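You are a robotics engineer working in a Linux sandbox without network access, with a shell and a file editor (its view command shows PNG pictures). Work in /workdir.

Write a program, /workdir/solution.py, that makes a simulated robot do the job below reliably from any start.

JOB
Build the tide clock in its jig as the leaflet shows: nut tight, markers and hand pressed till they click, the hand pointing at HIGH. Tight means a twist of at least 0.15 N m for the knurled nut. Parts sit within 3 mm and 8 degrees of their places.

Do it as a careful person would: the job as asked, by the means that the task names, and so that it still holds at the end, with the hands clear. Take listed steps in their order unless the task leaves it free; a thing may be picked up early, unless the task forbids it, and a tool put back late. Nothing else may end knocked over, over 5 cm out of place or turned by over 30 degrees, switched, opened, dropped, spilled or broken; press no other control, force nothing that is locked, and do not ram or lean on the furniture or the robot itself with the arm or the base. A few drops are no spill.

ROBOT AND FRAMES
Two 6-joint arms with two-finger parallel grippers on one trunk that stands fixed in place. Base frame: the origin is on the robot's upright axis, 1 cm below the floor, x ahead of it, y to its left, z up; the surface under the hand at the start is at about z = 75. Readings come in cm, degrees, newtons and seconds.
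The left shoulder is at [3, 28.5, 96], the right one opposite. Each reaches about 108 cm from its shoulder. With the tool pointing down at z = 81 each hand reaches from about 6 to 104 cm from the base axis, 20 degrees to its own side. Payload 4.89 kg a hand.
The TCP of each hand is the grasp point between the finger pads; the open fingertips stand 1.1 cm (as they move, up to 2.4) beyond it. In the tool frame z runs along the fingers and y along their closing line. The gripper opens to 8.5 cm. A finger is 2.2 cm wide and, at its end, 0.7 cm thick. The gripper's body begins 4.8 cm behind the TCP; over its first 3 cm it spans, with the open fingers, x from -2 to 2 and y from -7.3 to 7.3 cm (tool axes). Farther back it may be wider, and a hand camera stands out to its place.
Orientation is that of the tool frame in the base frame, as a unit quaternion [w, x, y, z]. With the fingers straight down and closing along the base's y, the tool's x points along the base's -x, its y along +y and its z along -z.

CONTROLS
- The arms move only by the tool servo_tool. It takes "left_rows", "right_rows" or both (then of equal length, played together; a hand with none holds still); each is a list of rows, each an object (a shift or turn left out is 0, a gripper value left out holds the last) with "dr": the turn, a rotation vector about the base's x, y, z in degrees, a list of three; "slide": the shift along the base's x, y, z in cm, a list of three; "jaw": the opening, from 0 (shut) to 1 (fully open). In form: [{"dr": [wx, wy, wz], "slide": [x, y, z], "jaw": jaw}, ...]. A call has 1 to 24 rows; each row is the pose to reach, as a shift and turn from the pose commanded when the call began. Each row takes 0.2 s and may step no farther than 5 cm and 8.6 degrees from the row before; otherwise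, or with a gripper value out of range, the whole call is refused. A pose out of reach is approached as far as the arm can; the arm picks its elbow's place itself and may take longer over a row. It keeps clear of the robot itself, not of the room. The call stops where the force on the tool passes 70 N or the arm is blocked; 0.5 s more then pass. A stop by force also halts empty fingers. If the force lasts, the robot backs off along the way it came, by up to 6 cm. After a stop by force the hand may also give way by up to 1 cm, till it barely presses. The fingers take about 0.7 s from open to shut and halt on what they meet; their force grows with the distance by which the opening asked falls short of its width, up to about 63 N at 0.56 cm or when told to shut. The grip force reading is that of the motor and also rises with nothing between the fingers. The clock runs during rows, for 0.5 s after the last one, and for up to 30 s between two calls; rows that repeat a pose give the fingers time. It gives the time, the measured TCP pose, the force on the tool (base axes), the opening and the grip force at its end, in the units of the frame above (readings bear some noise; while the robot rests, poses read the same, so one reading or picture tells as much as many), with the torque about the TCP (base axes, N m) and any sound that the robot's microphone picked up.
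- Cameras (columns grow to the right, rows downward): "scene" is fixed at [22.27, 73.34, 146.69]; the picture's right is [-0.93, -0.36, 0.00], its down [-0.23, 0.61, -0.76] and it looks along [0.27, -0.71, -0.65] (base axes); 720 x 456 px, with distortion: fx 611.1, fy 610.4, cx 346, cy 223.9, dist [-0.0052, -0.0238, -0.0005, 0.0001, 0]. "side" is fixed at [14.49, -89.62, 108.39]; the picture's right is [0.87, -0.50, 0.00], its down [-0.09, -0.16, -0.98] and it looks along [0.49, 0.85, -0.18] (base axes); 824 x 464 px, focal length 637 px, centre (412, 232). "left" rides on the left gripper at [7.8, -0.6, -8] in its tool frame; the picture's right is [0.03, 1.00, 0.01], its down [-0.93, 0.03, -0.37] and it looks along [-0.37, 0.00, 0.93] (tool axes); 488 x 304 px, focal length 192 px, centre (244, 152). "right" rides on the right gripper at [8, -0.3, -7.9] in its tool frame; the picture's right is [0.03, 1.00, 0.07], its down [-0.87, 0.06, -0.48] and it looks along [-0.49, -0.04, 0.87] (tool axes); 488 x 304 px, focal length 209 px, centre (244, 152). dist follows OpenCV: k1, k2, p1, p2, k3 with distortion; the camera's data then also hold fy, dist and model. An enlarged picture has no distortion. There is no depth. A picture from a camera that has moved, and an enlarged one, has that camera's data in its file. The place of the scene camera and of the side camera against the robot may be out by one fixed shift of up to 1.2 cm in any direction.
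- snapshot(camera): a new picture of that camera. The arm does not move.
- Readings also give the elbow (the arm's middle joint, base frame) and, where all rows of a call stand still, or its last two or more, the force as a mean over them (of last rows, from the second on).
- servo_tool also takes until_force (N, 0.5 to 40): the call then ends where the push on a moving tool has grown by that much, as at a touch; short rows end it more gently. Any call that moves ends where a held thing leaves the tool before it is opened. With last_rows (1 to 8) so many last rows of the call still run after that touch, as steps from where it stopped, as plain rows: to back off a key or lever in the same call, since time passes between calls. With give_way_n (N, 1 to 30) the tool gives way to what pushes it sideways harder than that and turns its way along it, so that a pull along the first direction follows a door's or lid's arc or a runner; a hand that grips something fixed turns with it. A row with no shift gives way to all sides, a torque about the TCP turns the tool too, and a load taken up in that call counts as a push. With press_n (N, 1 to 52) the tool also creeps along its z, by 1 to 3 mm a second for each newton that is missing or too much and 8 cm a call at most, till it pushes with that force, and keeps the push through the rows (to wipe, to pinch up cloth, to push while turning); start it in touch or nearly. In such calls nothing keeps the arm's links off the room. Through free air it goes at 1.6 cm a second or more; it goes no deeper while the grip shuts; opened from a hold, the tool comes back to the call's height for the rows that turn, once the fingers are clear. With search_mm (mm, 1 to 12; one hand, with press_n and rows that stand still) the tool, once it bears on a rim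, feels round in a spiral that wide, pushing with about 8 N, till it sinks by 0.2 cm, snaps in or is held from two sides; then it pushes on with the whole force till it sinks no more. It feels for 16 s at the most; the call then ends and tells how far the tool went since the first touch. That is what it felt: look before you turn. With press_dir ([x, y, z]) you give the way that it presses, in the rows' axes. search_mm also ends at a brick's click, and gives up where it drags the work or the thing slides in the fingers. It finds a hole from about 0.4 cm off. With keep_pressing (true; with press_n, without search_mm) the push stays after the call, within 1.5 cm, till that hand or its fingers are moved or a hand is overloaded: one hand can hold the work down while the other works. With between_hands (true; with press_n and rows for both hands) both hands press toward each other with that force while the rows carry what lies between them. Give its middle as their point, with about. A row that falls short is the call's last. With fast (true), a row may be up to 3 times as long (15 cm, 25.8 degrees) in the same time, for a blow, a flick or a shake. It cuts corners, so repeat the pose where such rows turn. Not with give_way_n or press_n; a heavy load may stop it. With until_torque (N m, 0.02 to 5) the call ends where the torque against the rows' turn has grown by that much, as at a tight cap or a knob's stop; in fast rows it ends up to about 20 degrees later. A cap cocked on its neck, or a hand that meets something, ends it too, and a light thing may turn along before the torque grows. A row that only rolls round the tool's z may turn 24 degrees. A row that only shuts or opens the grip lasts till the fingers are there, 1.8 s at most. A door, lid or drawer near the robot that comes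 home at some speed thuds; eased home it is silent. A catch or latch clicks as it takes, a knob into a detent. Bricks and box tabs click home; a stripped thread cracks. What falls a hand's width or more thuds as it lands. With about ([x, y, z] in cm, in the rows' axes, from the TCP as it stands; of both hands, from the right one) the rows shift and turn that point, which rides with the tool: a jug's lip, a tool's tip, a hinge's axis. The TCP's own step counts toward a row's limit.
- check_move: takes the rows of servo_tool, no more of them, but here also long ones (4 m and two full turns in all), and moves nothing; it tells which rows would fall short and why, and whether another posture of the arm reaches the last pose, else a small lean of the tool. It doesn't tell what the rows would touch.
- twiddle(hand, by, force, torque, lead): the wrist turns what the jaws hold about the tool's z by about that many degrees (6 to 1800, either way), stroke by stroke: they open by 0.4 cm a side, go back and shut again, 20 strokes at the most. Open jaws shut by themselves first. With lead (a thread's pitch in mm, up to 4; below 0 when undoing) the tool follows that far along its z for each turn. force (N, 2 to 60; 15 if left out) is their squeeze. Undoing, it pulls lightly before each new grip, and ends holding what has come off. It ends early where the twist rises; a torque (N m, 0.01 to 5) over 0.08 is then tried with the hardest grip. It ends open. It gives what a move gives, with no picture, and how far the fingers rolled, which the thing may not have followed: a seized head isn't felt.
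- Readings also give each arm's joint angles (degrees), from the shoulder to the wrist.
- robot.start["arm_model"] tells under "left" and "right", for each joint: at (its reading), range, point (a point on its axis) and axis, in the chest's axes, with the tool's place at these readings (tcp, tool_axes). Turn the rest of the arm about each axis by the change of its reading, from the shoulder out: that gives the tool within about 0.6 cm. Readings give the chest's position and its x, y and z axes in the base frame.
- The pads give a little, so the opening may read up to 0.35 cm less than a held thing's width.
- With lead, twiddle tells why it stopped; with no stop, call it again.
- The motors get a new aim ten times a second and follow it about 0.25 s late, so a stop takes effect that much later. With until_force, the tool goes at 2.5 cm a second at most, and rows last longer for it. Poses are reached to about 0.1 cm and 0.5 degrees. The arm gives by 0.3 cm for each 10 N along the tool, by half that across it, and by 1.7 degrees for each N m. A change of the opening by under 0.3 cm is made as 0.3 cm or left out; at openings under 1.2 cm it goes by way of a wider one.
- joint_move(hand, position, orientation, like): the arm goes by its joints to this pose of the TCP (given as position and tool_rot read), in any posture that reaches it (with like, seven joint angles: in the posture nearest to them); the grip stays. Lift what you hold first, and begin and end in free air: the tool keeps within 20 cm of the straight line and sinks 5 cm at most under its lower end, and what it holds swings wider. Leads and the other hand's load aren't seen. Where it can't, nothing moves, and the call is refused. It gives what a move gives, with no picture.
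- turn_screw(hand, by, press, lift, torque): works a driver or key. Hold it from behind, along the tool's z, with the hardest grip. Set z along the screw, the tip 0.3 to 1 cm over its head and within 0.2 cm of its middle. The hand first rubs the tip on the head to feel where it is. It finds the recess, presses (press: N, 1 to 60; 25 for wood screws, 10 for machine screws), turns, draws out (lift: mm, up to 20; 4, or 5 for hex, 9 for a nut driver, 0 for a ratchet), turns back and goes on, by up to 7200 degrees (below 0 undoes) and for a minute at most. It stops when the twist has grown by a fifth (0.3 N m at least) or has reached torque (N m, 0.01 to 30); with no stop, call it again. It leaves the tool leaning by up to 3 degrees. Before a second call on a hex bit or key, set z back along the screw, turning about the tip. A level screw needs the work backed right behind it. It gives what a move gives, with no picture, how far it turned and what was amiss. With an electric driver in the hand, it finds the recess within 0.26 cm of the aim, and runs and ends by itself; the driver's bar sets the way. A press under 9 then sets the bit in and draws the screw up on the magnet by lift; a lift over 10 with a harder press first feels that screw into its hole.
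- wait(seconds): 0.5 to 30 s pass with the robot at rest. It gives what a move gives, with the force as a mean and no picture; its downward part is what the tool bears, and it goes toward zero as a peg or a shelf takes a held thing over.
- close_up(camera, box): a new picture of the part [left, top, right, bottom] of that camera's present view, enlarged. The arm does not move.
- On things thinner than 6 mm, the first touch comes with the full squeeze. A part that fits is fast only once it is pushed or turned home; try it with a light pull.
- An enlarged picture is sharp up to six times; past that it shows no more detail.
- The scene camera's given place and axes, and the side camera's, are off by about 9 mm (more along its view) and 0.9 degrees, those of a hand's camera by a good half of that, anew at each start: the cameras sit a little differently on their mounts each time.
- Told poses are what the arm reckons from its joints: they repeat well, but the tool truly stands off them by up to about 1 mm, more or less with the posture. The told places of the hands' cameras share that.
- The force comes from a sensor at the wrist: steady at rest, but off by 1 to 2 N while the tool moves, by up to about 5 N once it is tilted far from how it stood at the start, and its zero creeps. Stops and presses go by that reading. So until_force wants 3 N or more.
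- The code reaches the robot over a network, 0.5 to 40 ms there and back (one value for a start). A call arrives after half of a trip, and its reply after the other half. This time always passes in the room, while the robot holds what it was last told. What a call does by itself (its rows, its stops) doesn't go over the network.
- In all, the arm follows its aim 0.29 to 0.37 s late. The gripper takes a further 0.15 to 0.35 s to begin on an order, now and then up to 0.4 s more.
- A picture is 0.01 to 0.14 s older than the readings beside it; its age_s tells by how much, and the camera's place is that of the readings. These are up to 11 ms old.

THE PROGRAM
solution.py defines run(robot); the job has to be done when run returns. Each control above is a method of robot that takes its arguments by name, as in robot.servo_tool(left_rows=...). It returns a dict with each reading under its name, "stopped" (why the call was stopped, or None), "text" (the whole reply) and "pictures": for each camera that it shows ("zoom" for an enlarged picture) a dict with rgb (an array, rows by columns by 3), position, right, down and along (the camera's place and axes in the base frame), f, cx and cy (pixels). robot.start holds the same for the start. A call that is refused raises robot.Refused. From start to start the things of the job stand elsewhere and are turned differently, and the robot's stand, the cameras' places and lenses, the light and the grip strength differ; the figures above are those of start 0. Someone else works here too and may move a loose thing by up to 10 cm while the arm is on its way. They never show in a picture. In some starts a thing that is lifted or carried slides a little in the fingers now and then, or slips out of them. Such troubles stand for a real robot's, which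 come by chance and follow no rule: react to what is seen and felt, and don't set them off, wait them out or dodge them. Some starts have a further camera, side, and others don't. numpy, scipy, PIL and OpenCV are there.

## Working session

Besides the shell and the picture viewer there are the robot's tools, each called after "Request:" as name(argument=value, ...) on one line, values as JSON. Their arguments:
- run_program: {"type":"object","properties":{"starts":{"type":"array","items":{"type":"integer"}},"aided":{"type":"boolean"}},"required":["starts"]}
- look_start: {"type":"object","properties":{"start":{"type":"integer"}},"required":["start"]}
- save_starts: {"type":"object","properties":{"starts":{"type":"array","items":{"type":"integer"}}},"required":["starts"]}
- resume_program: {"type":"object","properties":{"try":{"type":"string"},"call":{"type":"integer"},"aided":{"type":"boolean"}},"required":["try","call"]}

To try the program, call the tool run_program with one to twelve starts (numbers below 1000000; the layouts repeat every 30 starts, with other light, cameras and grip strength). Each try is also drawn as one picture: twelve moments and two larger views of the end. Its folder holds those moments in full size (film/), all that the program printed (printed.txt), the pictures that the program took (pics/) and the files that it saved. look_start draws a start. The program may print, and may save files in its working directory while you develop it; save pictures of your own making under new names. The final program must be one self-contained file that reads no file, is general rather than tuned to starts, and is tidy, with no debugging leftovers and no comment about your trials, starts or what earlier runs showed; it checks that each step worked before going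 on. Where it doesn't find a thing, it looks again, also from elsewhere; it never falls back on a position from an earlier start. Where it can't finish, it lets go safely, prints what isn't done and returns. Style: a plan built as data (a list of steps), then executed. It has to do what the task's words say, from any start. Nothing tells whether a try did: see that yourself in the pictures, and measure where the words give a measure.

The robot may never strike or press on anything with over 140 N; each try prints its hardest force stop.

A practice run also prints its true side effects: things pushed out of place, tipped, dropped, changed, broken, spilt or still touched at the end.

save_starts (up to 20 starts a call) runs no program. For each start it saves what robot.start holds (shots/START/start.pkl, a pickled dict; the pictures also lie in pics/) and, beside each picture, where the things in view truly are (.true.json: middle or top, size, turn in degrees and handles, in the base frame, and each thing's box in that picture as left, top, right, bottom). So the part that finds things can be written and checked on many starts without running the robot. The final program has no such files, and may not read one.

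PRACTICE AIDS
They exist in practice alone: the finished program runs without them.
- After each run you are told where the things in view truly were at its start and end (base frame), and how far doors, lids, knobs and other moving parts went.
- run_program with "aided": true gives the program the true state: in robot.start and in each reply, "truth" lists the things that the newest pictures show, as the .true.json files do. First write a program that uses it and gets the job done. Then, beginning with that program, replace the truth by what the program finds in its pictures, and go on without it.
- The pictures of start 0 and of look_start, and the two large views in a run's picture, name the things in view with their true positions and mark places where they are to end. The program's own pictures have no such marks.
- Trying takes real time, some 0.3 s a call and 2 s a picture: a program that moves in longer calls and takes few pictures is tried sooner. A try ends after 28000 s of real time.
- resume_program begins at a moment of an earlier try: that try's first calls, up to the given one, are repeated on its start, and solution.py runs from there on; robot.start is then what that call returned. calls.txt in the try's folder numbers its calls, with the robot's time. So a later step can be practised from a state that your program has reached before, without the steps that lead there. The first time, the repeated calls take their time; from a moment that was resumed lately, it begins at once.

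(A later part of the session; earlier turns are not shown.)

```bash
cd /workdir && cat src/00_head.py src/40_arm.py src/45_bench.py
```

```text
"""Builds the tide clock in its jig, as the leaflet on the bench shows."""

import collections
import functools
import itertools

import cv2
import numpy as np
from numpy.linalg import norm
from scipy import ndimage
from scipy.optimize import least_squares
from scipy.spatial.transform import Rotation


class Setback(Exception):
    """A step did not work out; it may be tried again."""


class NoWay(Setback):
    """An arm cannot get where it is wanted; it has not moved."""


# ---------------------------------------------------------------- arms

UPPER_ARM, FOREARM, WRIST_SIDE, WRIST_LINK, HAND_LENGTH = 42.5, 39.2, 13.4, 10.0, 24.2
FULL_OPENING = 8.5


def fingertip(opening):
    """How far the fingertips stand beyond the TCP at this opening."""
    return np.sqrt(5.7 ** 2 - (opening / 2 - 0.55) ** 2) - 3.27


def pad_rim(opening):
    """The rim of a finger pad, with its rounded corners, midway between the fingers."""
    arc, tip = np.radians(np.linspace(0, 90, 16)), fingertip(opening)
    half = np.vstack([np.c_[np.linspace(0, 0.75, 16), np.full(16, tip)],
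                      np.c_[0.75 + 0.35 * np.sin(arc), tip - 0.35 + 0.35 * np.cos(arc)],
                      np.c_[np.full(50, 1.1), np.linspace(tip - 0.35, tip - 3.0, 50)]])
    return np.insert(np.vstack([half, half * [-1, 1]]), 1, 0.0, axis=1)


def pinch(point, R, dip, width):
    """The pose at which the pads reach `dip` below a point and are centred on it at its level."""
    rim, ahead = pad_rim(width) @ R.T, np.cross(R[:, 1], Z)
    level = rim[:, 2].min() + dip
    chord = rim[rim[:, 2] <= level + 1e-3] @ ahead
    return Pose(point - level * Z - ahead * (chord.min() + chord.max()) / 2, R)


class Arm:
    def __init__(self, rig, side):
        self.rig, self.side = rig, side
        self.sign = 1.0 if side == "left" else -1.0
        self.shoulder = np.array([6.0, 42.0 * self.sign, 96.0])
        self.mount, self.white, self.calibrated = np.zeros(6), np.zeros(2), False
        self.aim = self.pose
        self.held = self.dial = None
        view = View(rig.robot.snapshot(camera=side)["pictures"][side])
        self.bracket, self.focal, self.frame = self.pose.holding(view.told), view.f, view.size

    @property
    def pose(self):
        w, x, y, z = self.rig.state[self.side + "_tool_rot"]
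        return Pose(self.rig.state[self.side + "_position"], Rotation.from_quat([x, y, z, w]).as_matrix())

    @property
    def force(self):
        return np.array(self.rig.state[self.side + "_force"], float)

    @property
    def opening(self):
        return float(self.rig.state[self.side + "_width"])

    @property
    def camera(self):
        """The hand camera in the tool's frame."""
        return self.bracket.carrying(Pose(self.mount[:3], turn(self.mount[3:])))

    def wrist(self, p, axis):
        """The wrist's middle, the normal of the arm's plane and the way the wrist link points."""
        middle = p - HAND_LENGTH * axis
        out = middle - self.shoulder
        lean = np.arcsin(min(1.0, WRIST_SIDE / max(norm(out[:2]), 1e-6)))
        pan = np.arctan2(out[1], out[0]) + self.sign * lean
        normal = np.array([-np.sin(pan), np.cos(pan), 0.0])
        return middle, normal, unit(np.cross(axis, normal))

    def roll(self, pose):
        link = self.wrist(pose.p, pose.axis)[2]
        return np.degrees(np.arctan2(link @ pose.R[:, 1], -link @ pose.R[:, 0]))

    def rolled(self, p, axis, roll):
        link = self.wrist(p, axis)[2]
        return Pose(p, np.array([-link, np.cross(link, axis), axis]).T @ turn(Z * roll))

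    def reaches(self, pose):
        middle, normal, link = self.wrist(pose.p, pose.axis)
        out = middle - WRIST_LINK * link - self.shoulder
        ahead = out @ np.cross(normal, Z)
        return (ahead > 4.0 and 14.0 < np.hypot(ahead, out[2]) < UPPER_ARM + FOREARM - 1.0
                and norm((middle - self.shoulder)[:2]) > WRIST_SIDE + 4.0
                and abs(self.roll(pose)) < 170.0 and abs(normal @ pose.axis) < 0.94)

    def spheres(self, pose, opening):
        """Middles and radii of balls that fill the hand, its camera and the wrist."""
        balls = hand_balls(round(opening, 1))
        middle, normal, link = self.wrist(pose.p, pose.axis)
        knuckle = middle - WRIST_LINK * link
        forearm = knuckle + self.sign * WRIST_SIDE * normal
        camera = pose.carrying(self.bracket).world(box((-1.2, 1.2), (-0.3, 0.3), (-1.5, -3.5)))
        wrist = [middle + pose.axis, middle - 2 * pose.axis, knuckle, knuckle - 2 * link, forearm]
        return (np.vstack([pose.world(balls[:, :3]), camera, wrist]),
                np.r_[balls[:, 3], np.full(len(camera), 2.3), np.full(len(wrist), 6.0)])

    def path(self, start, goal, stride=4.0, sweep=8.0):
        """Rows from one pose to another that keep the last joint within its range."""
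        tilt = turn_between(np.eye(3), swing(start.axis, goal.axis))
        first, last = self.roll(start), self.roll(goal)
        count = max(1, int(np.ceil(norm(goal.p - start.p) / stride)))
        while True:
            poses = [self.rolled(start.p + t * (goal.p - start.p), turn(t * tilt) @ start.axis,
                                 first + t * (last - first)) for t in np.arange(1, count + 1) / count]
            widest = max(norm(turn_between(a.R, b.R)) for a, b in zip([start] + poses, poses))
            if widest <= sweep or count > 150:
                return poses
            count = int(np.ceil(count * min(widest / sweep, 12.0)))

    def through(self, goals, stride=4.0, sweep=8.0):
        return [pose for a, b in zip((self.aim,) + goals, goals) for pose in self.path(a, b, stride, sweep)]

    def go(self, *goals, stride=4.0, sweep=8.0, opening=None, **options):
        poses = self.through(goals, stride, sweep)
        return self.rig.play({self: poses + poses[-1:]}, opening, **options)

    def shift(self, d, **options):
        return self.go(self.aim.shifted(d), **options)

    def set_jaws(self, opening):
        return self.rig.play({self: [self.aim]}, opening)

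    def picture(self, around=None, size=0.0):
        """The whole view, or a close-up that is `size` cm high at the given point."""
        robot = self.rig.robot
        if around is None:
            picture = robot.snapshot(camera=self.side)["pictures"][self.side]
        else:
            c = self.pose.carrying(self.camera).local(around)
            depth, whole = max(c[2], 3.0), self.frame
            half = whole / 2 * np.clip(self.focal * size / depth / whole[1], 1 / 6, 1)
            middle = np.clip(whole / 2 + self.focal * c[:2] / depth, half, whole - half)
            corners = [float(v) for v in np.r_[middle - half, middle + half]]
            picture = robot.close_up(camera=self.side, box=corners)["pictures"]["zoom"]
        view = View(picture, self.mount, self.white)
        hand = view.told.holder(self.bracket)
        for part in finger_boxes(self.opening):
            view.hide(hand.world(box(*part)), int(0.03 * view.f / 12) + 1)
        return view


def finger_boxes(opening):
    """The pads, their backs and the links of both fingers, as x, y and z ranges in the tool's frame."""
    tip, half = fingertip(opening), opening / 2
    parts = [((-1.1, 1.1), (half, half + 0.7), (tip - 3.8, tip)),
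             ((-0.8, 0.8), (half + 0.7, half + 1.35), (tip - 3.8, tip - 0.55)),
             ((-1.5, 1.5), (half + 0.05, half + 3.3), (tip - 5.6, tip - 3.8)),
             ((-2.0, 2.0), (0.0, min(half + 6.3, 7.4)), (-9.0, tip - 5.6))]
    return [(xs, (side * ys[0], side * ys[1]), zs) for xs, ys, zs in parts for side in (1, -1)]


@functools.lru_cache(maxsize=None)
def hand_balls(opening):
    """Rows of x, y, z and radius that fill the gripper, in the tool's frame."""
    balls = [[0.0, 0.0, z, 4.4] for z in np.arange(-9.0, -22.0, -3.0)]
    for ranges in finger_boxes(opening):
        radius = np.ptp(ranges, axis=1).min() / 2
        steps = [np.linspace(min(r) + radius, max(r) - radius, int(np.ptp(r) / radius - 0.5)) for r in ranges]
        balls += [[*point, radius] for point in itertools.product(*steps)]
    return np.array(balls)


class Rig:
    """The robot with its newest readings."""

    def __init__(self, robot):
        self.robot, self.state, self.clicks = robot, robot.start, 0
        self.left, self.right = Arm(self, "left"), Arm(self, "right")
        self.arms = (self.left, self.right)
        self.mishaps = (Setback, robot.Refused, ValueError, IndexError, cv2.error)

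    def call(self, control, **arguments):
        self.state = getattr(self.robot, control)(**arguments)
        self.clicks += any(sound in str(self.state.get("heard")) for sound in ("snap", "click"))
        return self.state

    def can_follow(self, paths):
        """Whether the arms can run through their poses, keeping clear of the robot itself."""
        orders = {arm.side + "_rows": rows(arm.aim, thinned(poses, 24)) for arm, poses in paths.items()}
        return "every row is in reach" in self.robot.check_move(**orders)["text"]

    def play(self, paths, opening=None, **options):
        """Runs the arms through their poses; returns whether they got to the end without a stop."""
        count = max(len(poses) for poses in paths.values())
        for begin in range(0, count, 22):
            orders = {}
            for arm, poses in paths.items():
                part = [poses[min(k, len(poses) - 1)] for k in range(begin, min(begin + 22, count))]
                orders[arm.side + "_rows"] = rows(arm.aim, part, opening)
                arm.aim = part[-1]
            reply = self.call("servo_tool", **orders, **options)
            if reply["stopped"] or "out of reach" in reply["text"]:
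                for arm in paths:
                    arm.aim = arm.pose
                return False
        return True


def thinned(poses, count):
    return [poses[(k * len(poses) - 1) // count] for k in range(1, count + 1)]


def rows(start, poses, opening=None):
    """Poses as shifts and turns from a start; the turns run on past half a circle."""
    found, last = [], np.zeros(3)
    for pose in poses:
        angle = turn_between(start.R, pose.R)
        last = min(angle, angle - 360 * unit(angle), key=lambda way: norm(way - last))
        found.append({"slide": (pose.p - start.p).tolist(), "dr": last.tolist()})
        if opening is not None:
            found[-1]["jaw"] = float(np.clip(opening / FULL_OPENING, 0, 1))
    return found


# ---------------------------------------------------------------- the bench and moving about on it

DETOURS = ((0, None), (0, 0), (0, 3), (0, 7), (8, 7), (0, 14), (16, 12), (8, 22), (24, 18))  # cm inward, cm upward


class Obstacles:
    """Convex bodies as prisms in their own frames; turned bodies count as cylinders."""

    def __init__(self, bodies):
        self.p = np.array([pose.world((body.min(0) + body.max(0)) / 2) for pose, body in bodies])
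        self.R = np.array([pose.R for pose, _ in bodies])
        self.halves = np.array([pose.s * np.ptp(body, axis=0) / 2 for pose, body in bodies])[:, None]
        self.rounding = self.halves[..., 0] * np.array([[len(body) > 16] for _, body in bodies])

    def distance(self, points):
        q = np.abs((points - self.p[:, None]) @ self.R) - self.halves
        x, y, z = q[..., 0] + self.rounding, q[..., 1] + self.rounding, q[..., 2]
        side = np.hypot(np.maximum(x, 0), np.maximum(y, 0)) + np.minimum(np.maximum(x, y), 0) - self.rounding
        return (np.hypot(np.maximum(side, 0), np.maximum(z, 0)) + np.minimum(np.maximum(side, z), 0)).min(0)

    def gaps(self, arm, pose, opening):
        """How far each piece of the arm stays off; the bulkier ones are given a wider berth."""
        points, radii = arm.spheres(pose, opening)
        return self.distance(points) - radii - 0.25 * np.maximum(radii - 0.35, 0)

    def room(self, arm, pose, opening):
        return self.gaps(arm, pose, opening).min()

    def crowding(self, arm, pose, opening):
        """How tight a pose is that is come to from above; infinite where it cannot be had."""
        if not (arm.reaches(pose) and arm.reaches(pose.shifted(4 * Z))):
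            return np.inf
        gaps = self.gaps(arm, pose.shifted(0.25 * Z), opening)
        return np.exp(-2 * gaps).sum() if gaps.min() > 0.1 else np.inf

    def top(self, point):
        """The height of the highest surface below a point."""
        heights = point[2] - np.arange(0, 12, 0.01)
        inside = self.distance(np.c_[np.tile(point[:2], (len(heights), 1)), heights]) <= 0
        return heights[inside.argmax()]


class Bench:
    """The robot and all that it has found out about its workplace."""

    def __init__(self, robot):
        self.rig = Rig(robot)
        self.left, self.right = self.rig.arms
        self.table, self.scale = TOLD_TABLE, 1.0
        self.dial = self.pedestal = self.jig = self.rack = self.leaflet = self.scrap_tray = None
        self.parts, self.spots = [], []
        self.arm, self.last_seen, self.bad_grasps = self.left, None, []

    @property
    def ground(self):
        """The jig's frame at the level of the bench top."""
        return Pose(np.r_[self.jig.p[:2], self.table], self.jig.R)

    def seat(self, place):
        """The pose of a part at a place on the dial, or with no place in the jig's pocket."""
        return self.jig if place is None else Pose(self.dial.world(place), self.dial.R, self.scale)

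    def floors(self):
        """The level things on which a part may lie, as far as they are known."""
        things = [(Pose(Z * self.table), TOP), (self.pedestal, PEDESTAL), (self.dial, DIAL_BODY),
                  (self.jig, JIG_BOARD), (self.rack, RACK_BLOCK), (self.rack, TRAY)]
        return [(pose, body) for pose, body in things if pose]

    def furniture(self):
        room = self.jig and Pose(self.jig.p, self.jig.R)
        easel = room and room.carrying(Pose(NEIGHBOURS_EASEL, turn(-LEAFLET_LEAN * Y)))
        things = [(self.jig, JIG_FITTINGS), (room, KEEP_OUT), (self.rack, PEG), (self.leaflet, [EASEL]),
                  (easel, [EASEL]), (Pose(np.zeros(3)), [TRUNK])]
        return (self.floors() + [(pose, body) for pose, bodies in things if pose for body in bodies]
                + [self.scrap_tray] * bool(self.scrap_tray))

    def obstacles(self, without=None):
        """All that stands fast: the furniture, the parts that are known and those seated in the rack."""
        bodies = [(part.pose, body) for part in self.parts for body in BODIES[part.kind]
                  if part is not without and part.grip is None]
        bodies += [(spot.seat.pose, BODIES[spot.seat.kind][0]) for spot in self.spots if spot.seat]
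        return Obstacles(bodies + [(pose, body) for pose, body in self.furniture() if body is not without])

    def litter(self):
        """The loose things, which would give way to a touch."""
        spots = [spot for spot in self.spots if spot.strength > 0.3 and not spot.seat and not spot.vain_looks]
        return Obstacles([(Pose(np.zeros(3)), TRUNK)] + [(Pose(spot.p), LUMP) for spot in spots])

    def route(self, arm, goal, opening):
        """The corners of the ways to a goal that are clear and within reach, the roomy and low ones first."""
        fields, start = (self.obstacles(), self.litter()), arm.aim
        load = arm.held.grip.world(np.vstack(BODIES[arm.held.kind])) if arm.held else np.zeros((1, 3))

        def room(pose):
            return min(min(field.room(arm, pose, opening), field.distance(pose.world(load)).min()) for field in fields)

        ends = [(end, room(end)) for end in (start, goal)]

        def berth(pose):
            """The room at a pose, which counts as ample where it grows on the way from a tight end."""
            spare = room(pose) if arm.reaches(pose) else -np.inf
            needed = min(given - 0.2 * abs(given) - 0.05 + 0.15 * norm(pose.p - end.p)
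                         + 0.02 * norm(turn_between(pose.R, end.R)) for end, given in ends)
            return np.inf if spare > needed else spare

        inward, narrow = unit((arm.shoulder + [35, -15 * arm.sign, 0] - (start.p + goal.p) / 2) * [1, 1, 0]), []
        for pull, rise in DETOURS:
            corners = [start, goal]
            if rise is not None:
                top = max(start.p[2], goal.p[2]) + rise
                corners[1:1] = [Pose(np.r_[pose.p[:2], top] + pull * inward, pose.R) for pose in corners]
            way = [pose for a, b in zip(corners, corners[1:]) for pose in arm.path(a, b, 1.5)]
            berths = list(itertools.takewhile(lambda spare: spare > 0.4, map(berth, way)))
            if len(berths) == len(way) and min(berths) > 1.5:
                yield tuple(corners[1:])
            elif len(berths) == len(way):
                narrow.append((min(berths), tuple(corners[1:])))
        yield from (corners for _, corners in sorted(narrow, key=lambda entry: -entry[0]))

    def hover(self, arm, poses, height, opening=None):
        """Brings the tool to this height over the first of the poses that it can get to, and returns that pose."""
        for pose in itertools.islice(poses, 12):
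            goal = pose.shifted(height * Z)
            for corners in itertools.islice(self.route(arm, goal, max(arm.opening, opening or 0.0)), 4):
                if self.rig.can_follow({arm: arm.through(corners + (pose,))}):
                    if not arm.go(*corners, opening=opening) or norm(arm.pose.p - goal.p) > 0.6:
                        arm.aim = arm.pose
                        raise Setback("the %s arm was stopped on its way" % arm.side)
                    arm.aim = arm.aim.towards(arm.pose, 0.3)
                    return pose
        raise NoWay("no clear way for the %s arm" % arm.side)

    def travel(self, arm, goal, opening=None):
        self.hover(arm, [goal], 0.0, opening)

    def park(self, arm):
        rest = Pose([40.0, 70.0 * arm.sign, 114.0], tool(30 * arm.sign))
        if norm(arm.pose.p - rest.p) > 2.0:
            self.travel(arm, rest)

    def look(self, arm, point, distance, size, side=Z, yaw=None, shun=None):
        """A close-up of a point from about this distance, as nearly from the given side as may be.

        The hand turns as little as it can, or else to about `yaw`; `shun` is a side to keep away from.
        """
        obstacles, stations = self.obstacles(), []
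        sight = turn(-17 * Y) @ Z
        for spin, pitch, farther in itertools.product(range(-180, 180, 20), range(-43, 48, 10), (0, 8)):
            R = tool(spin, pitch)
            pose = Pose(point - R @ (arm.camera.p + (distance + farther) * sight), R)
            if arm.reaches(pose):
                cost = angle_between(-R @ sight, side) + abs(pitch) / 5 + 2 * farther
                cost += abs(arm.roll(pose) - arm.roll(arm.aim)) / 20 if yaw is None else abs(wrap(spin - yaw)) / 2
                cost += 0 if shun is None else 4 * max(0.0, 28 - angle_between(-R @ sight, shun))
                stations.append((cost, pose))
        clear = (pose for _, pose in sorted(stations, key=lambda s: s[0])
                 if obstacles.room(arm, pose, FULL_OPENING) > 1.0)
        self.hover(arm, clear, 0.0, FULL_OPENING)
        return arm.picture(point, size)

    def touch(self, arm, point, part=None):
        """Sets the shut fingers on what lies at about this point; returns the height of its top."""
        obstacles = self.obstacles(part)
        clear = (pose for pose in fingertip_poses(arm, point) if obstacles.room(arm, pose.shifted(0.6 * Z), 0.0) > 0.5)
        pose = self.hover(arm, clear, 2.2, 0.0)
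        if arm.go(pose.shifted(-0.8 * Z), stride=0.2, until_force=4):
            raise Setback("nothing was felt where something should be")
        return arm.pose.world(pad_rim(0.0))[:, 2].min()


def fingertip_poses(arm, point):
    """Poses within reach that set the shut fingers on a point, the most upright and nearest first."""
    poses = [(abs(pitch), pinch(point, tool(yaw, pitch), 0.0, 0.0))
             for pitch in (0, -10, 10, -20, 20, -30, 30) for yaw in range(-180, 180, 15)]
    poses.sort(key=lambda entry: entry[0] + abs(arm.roll(entry[1]) - arm.roll(arm.aim)) / 40)
    return (pose for _, pose in poses if arm.reaches(pose.shifted(-2 * Z)) and arm.reaches(pose.shifted(4 * Z)))
```

```bash
cd /workdir && cat src/60_handle.py
```

```text
# ---------------------------------------------------------------- taking parts and putting them down

Handling = collections.namedtuple("Handling", [
    "level",    # the height on the part at which it is gripped
    "dip",      # how far the pads reach below that
    "width",
    "entry",    # the height over its seat at which it may first touch
    "enough"])  # and that from which it finds its seat by itself
HANDLING = {"movement": Handling(1.2, 0.42, 2 * CASE_HALF, POCKET_HEIGHT, 0.3),
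            "washer": Handling(0.09, 0.3, 2 * WASHER_RADIUS, 2.07, 0.65),
            "nut": Handling(0.42, 0.25, 2 * NUT_RADIUS, 1.17, 0.3),
            "marker": Handling(0.5, 0.3, 2 * HEAD_RADIUS, STEM_LENGTH, 0.68),
            "hand": Handling(0.75, 0.42, 2 * HUB_RADIUS, 0.5, 0.16)}
SLIGHT_PITCHES, STEEP_PITCHES = (0, -15, 15, -30, 30), (-38, -44, 45, 52, 60)
PROBES = np.vstack([np.zeros(3), ring(0.22, 0, 6), ring(0.45, 0, 10)])

Grasp = collections.namedtuple("Grasp", "cost arm pose opening square onward", defaults=[None])


def square_pinches(part, floor):
    """Tool poses that close squarely across a part's axis, with the width that they meet."""
    level, dip, width = HANDLING[part.kind][:3]
    point, tilt = part.pose.world(Z * level), part.pose.tilt
    dip = min(dip if tilt < 30 else 0.72, point[2] - floor + 0.08)
    if 30 < tilt < 150:
        yaws = heading(part.pose.axis) + np.array([0, 180])
    else:
        yaws = part.pose.yaw + np.arange(0, 360, 90 if part.kind == "movement" else 15)
    for yaw, pitch in itertools.product(yaws, SLIGHT_PITCHES + (STEEP_PITCHES if tilt > 30 else ())):
        pose = pinch(point, tool(yaw, pitch), dip, width)
        if tilt > 30 and pitch:
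            # The pads' leading corner will be their lowest once the part is turned: hold it back.
            ahead = unit(pose.axis * [1, 1, 0])
            pose = pose.shifted(ahead * min(0.0, 0.82 - ((pose.world(pad_rim(width)) - point) @ ahead).max()))
        yield pose, width * part.pose.s


def makeshift_pinches(part, floor):
    """Tool poses that close on a part's body from any side, to get it out of a corner."""
    body = part.pose.world(np.vstack(BODIES[part.kind][:1 + (part.kind == "marker")])) - part.middle
    dip = min(0.38, part.middle[2] - floor + 0.08)
    for yaw, pitch, slide in itertools.product(range(0, 360, 15), SLIGHT_PITCHES + (45,), (0, -0.7, 0.7)):
        R = tool(heading(part.pose.axis) + yaw, pitch)
        span = body @ R[:, 1]
        point = part.middle + R[:, 1] * (span.max() + span.min()) / 2 + slide * np.cross(R[:, 1], Z)
        yield pinch(point, R, dip, np.ptp(span)), np.ptp(span)


def grasps(bench, part, pinches=square_pinches):
    """The ways to take a part, the easiest first."""
    obstacles, litter, found = bench.obstacles(part), bench.litter(), []
    floor = Obstacles(bench.floors()).top(part.middle + 0.3 * Z)
    for (pose, width), arm in itertools.product(pinches(part, floor), bench.rig.arms):
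        for play in (1.1, 0.6):
            opening = min(width + play, FULL_OPENING)
            cost = obstacles.crowding(arm, pose, opening)
            if cost < np.inf:
                cost += (25 * max(0.0, 0.3 - litter.room(arm, pose, opening)) - 10 * play + abs(arm.roll(pose)) / 60
                         + (part.pose.tilt < 30) * angle_between(pose.axis, -Z) + 60 * (arm is not bench.arm)
                         + sum(30 for bad in bench.bad_grasps
                               if norm(bad.p - pose.p) < 1.0 and norm(turn_between(bad.R, pose.R)) < 20))
                found.append(Grasp(cost, arm, pose, opening, pinches is square_pinches))
                break
    return sorted(found, key=lambda grasp: grasp.cost)


def interim_grasps(bench, part):
    """Grasps to lay a part down anew with: square ones that can turn it over, and then those on its ends."""
    yield from sorted(grasps(bench, part),
                      key=lambda way: way.cost + 2 * max(90, angle_between(way.pose.axis, -part.pose.axis)))[:4]
    yield from sorted(grasps(bench, part, makeshift_pinches),
                      key=lambda way: way.cost - 60 * (way.pose.R[:, 1] @ part.pose.axis) ** 2 - way.pose.tilt / 3)[:8]


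def pad_clearance(bench, part, pose):
    """How much higher than at its seat a part has to stay for the pads to clear the dial."""
    if part.kind == "movement":
        return -np.inf
    return bench.dial.p[2] + 0.08 - pose.world(pad_rim(HANDLING[part.kind].width))[:, 2].min()


def spins(bench, arm, part, grip, seat):
    """The costs and turns about its seat's axis with which a part, so gripped, can be set in, the easiest first."""
    handling, obstacles, found = HANDLING[part.kind], bench.obstacles(part), []
    lift = max(0.0, pad_clearance(bench, part, seat.holder(grip)))
    if lift < handling.enough and angle_between(grip.axis, -Z) < (4 if part.kind == "nut" else 64):
        for spin in (0,) if part.kind in ("movement", "hand") else range(0, 360, 15):
            pose = seat.spun(spin).holder(grip).shifted(lift * Z)
            found.append((obstacles.crowding(arm, pose, handling.width + 0.9) + abs(arm.roll(pose)) / 60, spin))
    return sorted(entry for entry in found if entry[0] < np.inf)


def direct_grasps(bench, part, seat):
    """A few grasps with which a part can be set straight into its seat, the easiest first."""
    options = ((grasp, spins(bench, grasp.arm, part, grasp.pose.holding(part.pose), seat))
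               for grasp in grasps(bench, part))
    fitting = (grasp._replace(cost=grasp.cost + turns[0][0] + 20 / len(turns),
                              onward=seat.spun(turns[0][1]).holder(grasp.pose.holding(part.pose)))
               for grasp, turns in options if turns)
    return sorted(itertools.islice(fitting, 6), key=lambda grasp: grasp.cost)


def approach(bench, part, ways):
    """Brings a hand over a part for the first of these grasps that it can get to; returns that grasp, or None."""
    for grasp in ways:
        arm = grasp.arm
        use(bench, arm)
        if grasp.onward and not bench.rig.can_follow({arm: arm.through((grasp.onward.shifted(10 * Z), grasp.onward))}):
            continue
        try:
            bench.hover(arm, [grasp.pose], 5.0 if part.kind == "movement" else 3.0, grasp.opening)
            return grasp
        except NoWay:
            continue
    return None


def take(bench, part, grasp):
    """Grips and lifts the part over which the hand stands."""
    arm, pose = grasp.arm, grasp.pose
    note("take", part.name, part.pose, arm.side, pose, grasp.cost, grasp.opening, grasp.square)
    if angle_between(arm.pose.carrying(arm.camera).p - part.middle, Z) < 45:
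        view = arm.picture(part.middle, 4 + 1.6 * HANDLING[part.kind].width)
        if not stands_there(view, part, 0.4):
            raise Setback("the %s is no longer where it was" % part.name)
    bench.bad_grasps.append(pose)
    if not arm.go(pose, stride=0.25, until_force=4):
        if arm.pose.p[2] > pose.p[2] + 0.3:
            raise Setback("the fingers met something beside the %s" % part.name)
        arm.shift(0.08 * Z)
    width = HANDLING[part.kind].width * bench.scale
    arm.set_jaws(width - 0.5)
    note("gripped", arm.opening, width)
    if not -0.35 < arm.opening - width < (0.2 if grasp.square else FULL_OPENING):
        raise Setback("the %s was not gripped" % part.name)
    grip = arm.pose.holding(part.pose)
    if grasp.square:
        across = max(grip.R.T[:2], key=lambda side: abs(side[1])) if part.kind == "movement" else None
        R = swing(grip.axis, grip.axis * [1, 0, 1]) if across is None else swing(across, across * Y)
        grip = grip.turned_about(MIDDLES[part.kind], R @ grip.R).shifted(-Y * grip.world(MIDDLES[part.kind]))
    arm.held, part.grip = part, grip
    carry(bench.rig, {arm: grip}, arm.aim.carrying(grip).shifted(3.2 * Z), stride=0.5)
    bench.bad_grasps.pop()


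def glide(start, goals, stride):
    """Evenly spaced poses from a start through the goals."""
    poses = []
    for a, b in zip((start,) + goals, goals):
        count = int(max(norm(b.p - a.p) / stride, norm(turn_between(a.R, b.R)) / 4)) + 1
        poses += [a.towards(b, (k + 1) / count) for k in range(count)]
    return poses


def carry(rig, grips, *goals, stride=0.2):
    """Moves a thing that one or two hands hold; returns the force that acts on them together."""
    arm, grip = next(iter(grips.items()))
    poses = glide(arm.aim.carrying(grip), goals, stride) + [goals[-1]]
    if not rig.play({arm: [pose.holder(grip) for pose in poses] for arm, grip in grips.items()}):
        raise Setback("a part was lost or stopped while it was carried")
    return sum(arm.force for arm in grips)


def regauge(bench, arm, seat):
    """Measures in one picture how the part sits between the fingers and where its seat is, which it returns."""
    part = arm.held
    part.pose = arm.pose.carrying(part.grip)
    view = arm.picture(part.middle - Z, {"movement": 13, "hand": 12}.get(part.kind, 8))
    spin = 5 * (part.kind in ("hand", "movement"))
    pose, share = fit_part([view], part.kind, part.pose, (0.2, 0.2, 0.2, 0, 0, spin, 0.2), (8, 4, 2, 2))
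    note("regauge", part.name, (pose.p - part.pose.p) @ arm.pose.R, pose.s / part.pose.s, share)
    if share > 0.5:
        part.grip = arm.pose.holding(Pose(pose.world(MIDDLES[part.kind]) - part.pose.s * pose.R @ MIDDLES[part.kind],
                                          pose.R, part.pose.s))
    for body in BODIES[part.kind]:
        view.hide(pose.world(body))
    if part.kind != "movement":
        dial, share = fit([view], bench.dial, dial_outline, (0.03, 0.03, 0.01, 0, 0, 0, 0), (6, 3, 2), "darkness")
        note("   seat", dial.p - bench.dial.p, share)
        if share > 0.5:
            return seat.shifted(dial.p - bench.dial.p)
    return seat


def feel_in(rig, grips, seat, entry, enough, lowest):
    """Lowers a carried thing onto its seat, giving way sideways and trying round about where it stands on a rim."""
    arm, grip = next(iter(grips.items()))
    for probe in PROBES:
        goal, height, push, stalls = seat.shifted(probe), entry, np.zeros(3), 0
        unloaded = carry(rig, grips, goal.shifted((entry + 0.35) * Z))
        while height > lowest if push[2] < 7 else norm(push[:2]) > 1.5 and stalls < 3:
            if push[2] < 7:
                height = max(lowest, height - 0.35)
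            else:
                stalls += 1
            if norm(push[:2]) > 1.5:
                goal = goal.shifted(np.clip(push * [1, 1, 0] / 50, -0.1, 0.1))
            push = carry(rig, grips, goal.shifted(height * Z)) - unloaded
        left = arm.pose.carrying(grip).p[2] - seat.p[2]
        note("felt", probe, goal.p - seat.p, left, height, push)
        if left < enough:
            return True
        carry(rig, grips, goal.shifted((entry + 0.6) * Z), stride=0.5)
    return False


def let_go(arm):
    part = arm.held
    part.pose = arm.pose.carrying(part.grip)
    arm.go(Pose(np.r_[arm.aim.p[:2], max(arm.aim.p[2], arm.pose.p[2])], arm.aim.R))
    arm.set_jaws(arm.opening + 0.9)
    arm.held = part.grip = None
    arm.shift((5.0 if part.kind == "movement" else 3.2) * Z, stride=0.8)


def free_places(bench, arm):
    """Clear places on the bench, the roomiest and handiest first."""
    places = bench.ground.world(box(range(-18, 14, 2), range(-44, 32, 2), (0,)))
    room = np.min([field.distance(places + Z) for field in (bench.obstacles(TOP), bench.litter())], 0)
    stretch = norm((places - arm.shoulder - [46, -22 * arm.sign, 0])[:, :2], axis=1)
    chosen = []
    for k in np.argsort(0.08 * stretch - np.minimum(room, 7.0)):
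        if room[k] > 3.0 and all(norm(places[k] - other) > 7 for other in chosen):
            chosen.append(places[k])
    return chosen


def resting_poses(bench, arm):
    """Tool poses that lay the held part down at a clear place: a marker on its side, all else upright."""
    part, obstacles = arm.held, bench.obstacles()
    body = np.vstack([part.grip.world(np.vstack(BODIES[part.kind])), pad_rim(arm.opening)])
    tilt = 86.0 if part.kind == "marker" else 0.0
    pitch = min(range(-38, 61, 2), key=lambda pitch: abs(angle_between(tool(0, pitch) @ part.grip.axis, Z) - tilt)
                + abs(pitch) / 5)
    for place in free_places(bench, arm):
        poses = [Pose(np.r_[(place - R @ part.grip.p)[:2], bench.table - (body @ R[2]).min()], R)
                 for R in (tool(yaw, pitch) for yaw in range(0, 360, 30))]
        costs = [obstacles.crowding(arm, pose, arm.opening + 0.9) + abs(arm.roll(pose)) / 60 for pose in poses]
        yield from (poses[k] for k in np.argsort(costs) if costs[k] < np.inf)


def lay_down(bench, arm, seat=None):
    """Puts the held part on the bench, if possible so that it can be taken to the given seat from there."""
    part = arm.held
    poses, scores = list(itertools.islice(resting_poses(bench, arm), 48)), []
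    for pose in poses * bool(seat):
        ways = direct_grasps(bench, Part(part.kind, pose.carrying(part.grip)), seat)
        scores.append((sum(1.0 if way.arm is arm else 0.2 for way in ways), pose))
        if scores[-1][0] >= 3:
            break
    pose = bench.hover(arm, [pose for _, pose in sorted(scores, key=lambda entry: -entry[0])[:3]] + poses, 2.5)
    note("lay down", part.name, pose.carrying(part.grip))
    arm.go(pose.shifted(-0.6 * Z), stride=0.25, until_force=4)
    let_go(arm)
    forget(bench, part)


def forget(bench, part):
    """Keeps of a loose part only about where it should be."""
    bench.parts.remove(part)
    bench.last_seen = part.middle
    if part.name in TINTS:
        level = Obstacles(bench.floors()).top(part.middle + Z) + 0.7
        bench.spots.append(Spot(np.r_[part.middle[:2], level], np.array(TINTS[part.name]), 9.0, part.name))


def fetch(bench, name, place):
    """Takes up a part so that it can go to its place; lays it down anew where that needs another grip."""
    for _ in range(4):
        part = find_movement(bench, bench.arm) if name == "movement" else seek(bench, bench.arm, name)
        direct = approach(bench, part, direct_grasps(bench, part, bench.seat(place)))
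        grasp = direct or approach(bench, part, interim_grasps(bench, part))
        if not grasp:
            raise Setback("there is no room to grip the %s" % name)
        take(bench, part, grasp)
        if direct:
            return part
        lay_down(bench, bench.arm, bench.seat(place))
    raise Setback("no grip was found with which the %s can be fitted" % name)


def bring(bench, name, place):
    """Fetches a part and lowers it onto its seat; it is still held afterwards."""
    part = fetch(bench, name, place)
    arm, handling = bench.arm, HANDLING[part.kind]
    for _ in range(2):
        seat = bench.seat(place)
        poses = [seat.spun(spin).holder(part.grip) for _, spin in spins(bench, arm, part, part.grip, seat)]
        seat = bench.hover(arm, poses, handling.entry + 2.2).carrying(part.grip)
        note("bring", name, seat.holder(part.grip))
        part.seat, part.clicks = seat, bench.rig.clicks
        seat = regauge(bench, arm, seat)
        pose = seat.holder(part.grip)
        arm.go(pose.shifted((handling.entry + 0.9) * Z), stride=0.25)
        arm.aim = arm.aim.towards(arm.pose, 0.6)
        lowest = max(-0.25, pad_clearance(bench, part, pose))
        if feel_in(bench.rig, {arm: part.grip}, seat, handling.entry, handling.enough, lowest):
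            return part
    raise Setback("the %s did not go into its place" % name)
```

```bash
cd /workdir && cat src/70_job.py src/80_run.py
```

```text
# ---------------------------------------------------------------- the steps of the job

NUT_START, NUT_TORQUE, THREAD_PITCH = 0.85, 0.25, 1.0   # cm over the dial's face, N m, mm
HAND_LOOSE, HAND_SEAT = 1.57, 1.17                      # cm over the dial's face
HARDEST_PRESS = 62.0
ATTEMPTS = 5

Step = collections.namedtuple("Step", "title action arguments", defaults=[()])


def fit_movement(bench):
    part = bring(bench, "movement", None)
    let_go(bench.arm)
    views = from_two_sides(bench, bench.arm, bench.jig.p + 2 * Z, 22, 13)
    part.pose, share = fit(views, part.pose, movement_outline, (0.3, 0.3, 0.3, 3, 3, 3, 0), (8, 4, 2, 2), "hues")
    off = bench.jig.holding(part.pose)
    note("movement sits", off, share)
    if share < 0.4 or norm(off.p) > 0.3 or norm(turn_between(np.eye(3), off.R)) > 4:
        raise Setback("the movement does not sit in the jig's pocket")
    part.fitted = True


def fit_dial(bench):
    seat = Pose(bench.jig.world(Z * (CASE_HEIGHT + DIAL_THICK)), bench.jig.R, bench.scale)
    seat.p[:2] = (seat.p[:2] + bench.parts[0].pose.world(Z * THREAD_TOP)[:2]) / 2
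    for _ in range(7):
        bench.park(bench.right)
        bench.arm = bench.left
        try:
            measure_dial(bench, bench.left)
        except Setback:
            find_dial(bench, bench.left)
            measure_dial(bench, bench.left)
        note("dial off", seat.holding(bench.dial))
        if norm(bench.dial.p - seat.p) < 0.3 and norm(turn_between(bench.dial.R, seat.R)) < 2.5:
            return
        move = next_dial_move(bench, seat)
        if move:
            move_dial(bench, *move)
        else:
            coax_dial(bench)
    raise Setback("the dial does not lie in the jig")


def waiting(bench, name):
    """The part of this name that stands at its seat and is not yet made fast, if there is one."""
    return next((part for part in bench.parts if part.name == name and not part.fitted), None)


def set_in(bench, name, place):
    """Sets a part loosely at its place on the dial, unless it is there already."""
    part = waiting(bench, name)
    if not part:
        part = bring(bench, name, place)
        let_go(bench.arm)
    part.pose = part.seat = bench.seat(place)
    return part


def fit_washer(bench):
    part = set_in(bench, "washer", np.zeros(3))
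    if not stands_there(bench.look(bench.arm, part.middle, 19, 6, Z - 0.3 * X), part, 0.45):
        raise Setback("the washer does not lie on the dial")
    part.fitted = True


def fit_nut(bench):
    part = waiting(bench, "nut") or bring(bench, "nut", Z * NUT_START)
    arm, height = bench.arm, NUT_START
    R = tool(arm.aim.yaw + 180)
    if not arm.held:
        bench.travel(arm, pinch(bench.dial.world(4 * Z), R, 0.25, 2 * NUT_RADIUS))
    arm.held = part.grip = None
    part.pose = part.seat = bench.seat(Z * WASHER_THICK)
    for _ in range(7):
        arm.go(pinch(bench.dial.world(Z * (height + 0.48)), R, 0.25, 2 * NUT_RADIUS), stride=0.25,
               opening=2 * NUT_RADIUS + 0.9)
        reply = bench.rig.call("twiddle", hand=arm.side, by=1800, force=20, torque=NUT_TORQUE, lead=THREAD_PITCH)
        arm.aim, height = arm.pose, max(WASHER_THICK, height - 0.3)
        arm.set_jaws(2 * NUT_RADIUS + 0.9)
        if "torque asked" in str(reply["stopped"]):
            break
    else:
        raise Setback("the nut does not come tight")
    arm.shift(3.5 * Z, stride=0.8)
    bench.left.dial = bench.right.dial = None
    measure_dial(bench, arm)
    if not stands_there(bench.look(arm, part.middle, 19, 7, Z - X), part):
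        raise Setback("the nut is not down on the washer")
    part.fitted = True


def push_till_click(rig, arm, part):
    """Presses down harder and harder till the part has clicked, and eases off again."""
    start = arm.pose
    unloaded = arm.force[2] - 25 * (start.p[2] - arm.aim.p[2])
    while rig.clicks == part.clicks and arm.force[2] - unloaded < HARDEST_PRESS and start.p[2] - arm.pose.p[2] < 1.0:
        if not arm.shift(-0.3 * Z):
            break
    arm.go(Pose(np.r_[arm.aim.p[:2], arm.pose.p[2]], arm.aim.R), stride=0.8)


def press_home(bench, part, height):
    """Presses on a part that stands in its seat with the shut fingers, unless it has clicked already."""
    rig, arm, top = bench.rig, bench.arm, part.pose.world(Z * height)
    if rig.clicks == part.clicks:
        bench.touch(arm, top, part)
        note("proud", arm.pose.world(pad_rim(0.0))[:, 2].min() - top[2])
        push_till_click(rig, arm, part)
        note("pressed", arm.pose.world(pad_rim(0.0))[:, 2].min() - top[2])
        arm.shift(3 * Z)
    if rig.clicks == part.clicks:
        raise Setback("the %s did not click" % part.name)
    part.fitted = True


def fit_marker(bench, hour, colour):
    press_home(bench, set_in(bench, colour + " marker", HOURS[hour]), HEAD_HEIGHT)


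def hand_error(bench, view):
    """The angle from HIGH to where the hand on the spindle points."""
    seat = bench.seat(Z * HAND_SEAT)
    fits = (fit_part([view], "hand", seat.spun(spin), (0.1, 0.1, 0, 0, 0, 5, 0), (8, 4, 2, 2))
            for spin in (0, wrap(pointer_heading(view, seat.p) - seat.yaw)))
    hand, share = max(fits, key=lambda found: found[1])
    note("hand", seat.holding(hand), share)
    if share < 0.6:
        raise Setback("the hand is not seen on the spindle")
    return wrap(hand.yaw - seat.yaw)


def grip_hub(bench, arm, part):
    """Grips the hand on the spindle, with one finger over its pointer and one over its tail."""
    level, width = part.pose.world(0.8 * Z), 2 * HUB_RADIUS * bench.scale
    poses = [pinch(level, tool(part.pose.yaw + side), 0.3, width) for side in (90, -90, 60, -60)]
    pose = bench.hover(arm, [pose for pose in poses if abs(arm.roll(pose)) < 140], 2.5, width + 1.2)
    arm.go(pose, stride=0.25)
    arm.set_jaws(0.0)
    if abs(arm.opening - width) > 0.35:
        raise Setback("the hand's hub was not gripped")


def aim_hand(bench, arm, part):
    """Turns the gripped hand till the camera shows it pointing at HIGH."""
    for _ in range(4):
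        error = hand_error(bench, arm.picture(part.pose.p, 10))
        if abs(error) < 1.5:
            return
        arm.go(Pose(arm.aim.p, turn(-error * Z) @ arm.aim.R), sweep=3.0)
        part.pose = part.seat = bench.seat(Z * HAND_SEAT)
    raise Setback("the hand could not be aimed")


def fit_hand(bench):
    """Sets the hand on loosely, aims it and presses it home without letting go, for it cannot be turned later."""
    part, seat = set_in(bench, "hand", Z * HAND_LOOSE), bench.seat(Z * HAND_SEAT)
    arm = bench.arm
    part.pose = part.seat = seat.spun(hand_error(bench, bench.look(arm, seat.p, 19, 14, Z - 0.1 * X)))
    if bench.rig.clicks == part.clicks:
        grip_hub(bench, arm, part)
        aim_hand(bench, arm, part)
        push_till_click(bench.rig, arm, part)
        arm.set_jaws(arm.opening + 1.2)
        arm.shift(3 * Z, stride=0.8)
    press_home(bench, part, HUB_HEIGHT)


def inspect(bench, markers):
    """Checks in a last look that every marker and the hand are as the leaflet shows."""
    view = bench.look(bench.arm, bench.dial.p, 26, 20, Z - 0.1 * X)
    for hour, colour in markers:
        if marker_colour(tint_at(view, bench.dial.world(HOURS[hour] + ring(0.5, 1.3, 12)))) != colour:
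            raise Setback("the marker at %d o'clock is not %s" % (hour or 12, colour))
    if abs(hand_error(bench, view)) > 7:
        raise Setback("the hand does not point at HIGH")


def is_at_seat(bench, part):
    view, seated = bench.look(bench.arm, part.seat.p, 22, 9), Part(part.kind, part.seat)
    return stands_there(view, seated, 0.5) and unlikeness(tint_at(view, seated.middle + ring(0.62)), part.name) < 1.4


def free_hand(bench, arm):
    """Lays down what the hand carries, or else opens it and lifts it off the work."""
    part = arm.held
    if part and arm.opening > HANDLING[part.kind].width * bench.scale - 0.35:
        arm.shift(Z * np.clip(bench.table + 12 - arm.pose.p[2], 0, 4), stride=0.8)
        lay_down(bench, arm)
        return
    if part:
        part.pose = arm.pose.carrying(part.grip)
        arm.held = part.grip = None
    if arm.pose.p[2] < bench.table + 12:
        arm.set_jaws(arm.opening + 0.6)
        arm.shift(4 * Z, stride=0.8)


def recover(bench):
    """Frees the hands after a setback and drops what is no longer sure."""
    for arm in bench.rig.arms:
        free_hand(bench, arm)
    for part in [part for part in bench.parts if not part.fitted]:
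        if part.seat and part.name in TINTS and is_at_seat(bench, part):
            part.pose = part.seat
        else:
            forget(bench, part)


def assembly(marker_steps):
    """The leaflet's steps in their order."""
    markers = [marker for step in marker_steps for marker in step]
    return [Step("set the movement into the jig", fit_movement),
            Step("lay the dial over the movement", fit_dial),
            Step("look over the small parts", look_over_parts),
            Step("put the washer on", fit_washer),
            Step("screw the nut tight", fit_nut),
            *(Step("press the %s marker in at %d o'clock" % (colour, hour or 12), fit_marker, (hour, colour))
              for hour, colour in markers),
            Step("press the hand on, pointing at HIGH", fit_hand),
            Step("check the finished clock", inspect, (markers,))]


def persist(bench, step):
    """Carries out one step, trying again after setbacks."""
    for attempt in range(ATTEMPTS):
        try:
            if attempt:
                recover(bench)
            return step.action(bench, *step.arguments)
        except bench.rig.mishaps as setback:
            print("%s: %s" % (step.title, setback))
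            note("SETBACK", step.title, repr(setback), where(setback))
    raise Setback("could not " + step.title)


def stand_down(bench):
    """Lets go of everything and takes both hands away from the work."""
    for action, arm in itertools.product((free_hand, Bench.park), bench.rig.arms):
        try:
            action(bench, arm)
        except bench.rig.mishaps as setback:
            print("While standing down: %s" % setback)


def run(robot):
    bench = Bench(robot)
    plan = [Step("find the dial, the jig and the leaflet", take_stock), Step("build the clock", None)]
    try:
        plan = assembly(persist(bench, plan[0]))
        while plan:
            persist(bench, plan[0])
            plan.pop(0)
        print("The tide clock is built.")
    except Setback as setback:
        print("Stopped: %s. Not done: %s." % (setback, "; ".join(step.title for step in plan)))
    finally:
        stand_down(bench)
```

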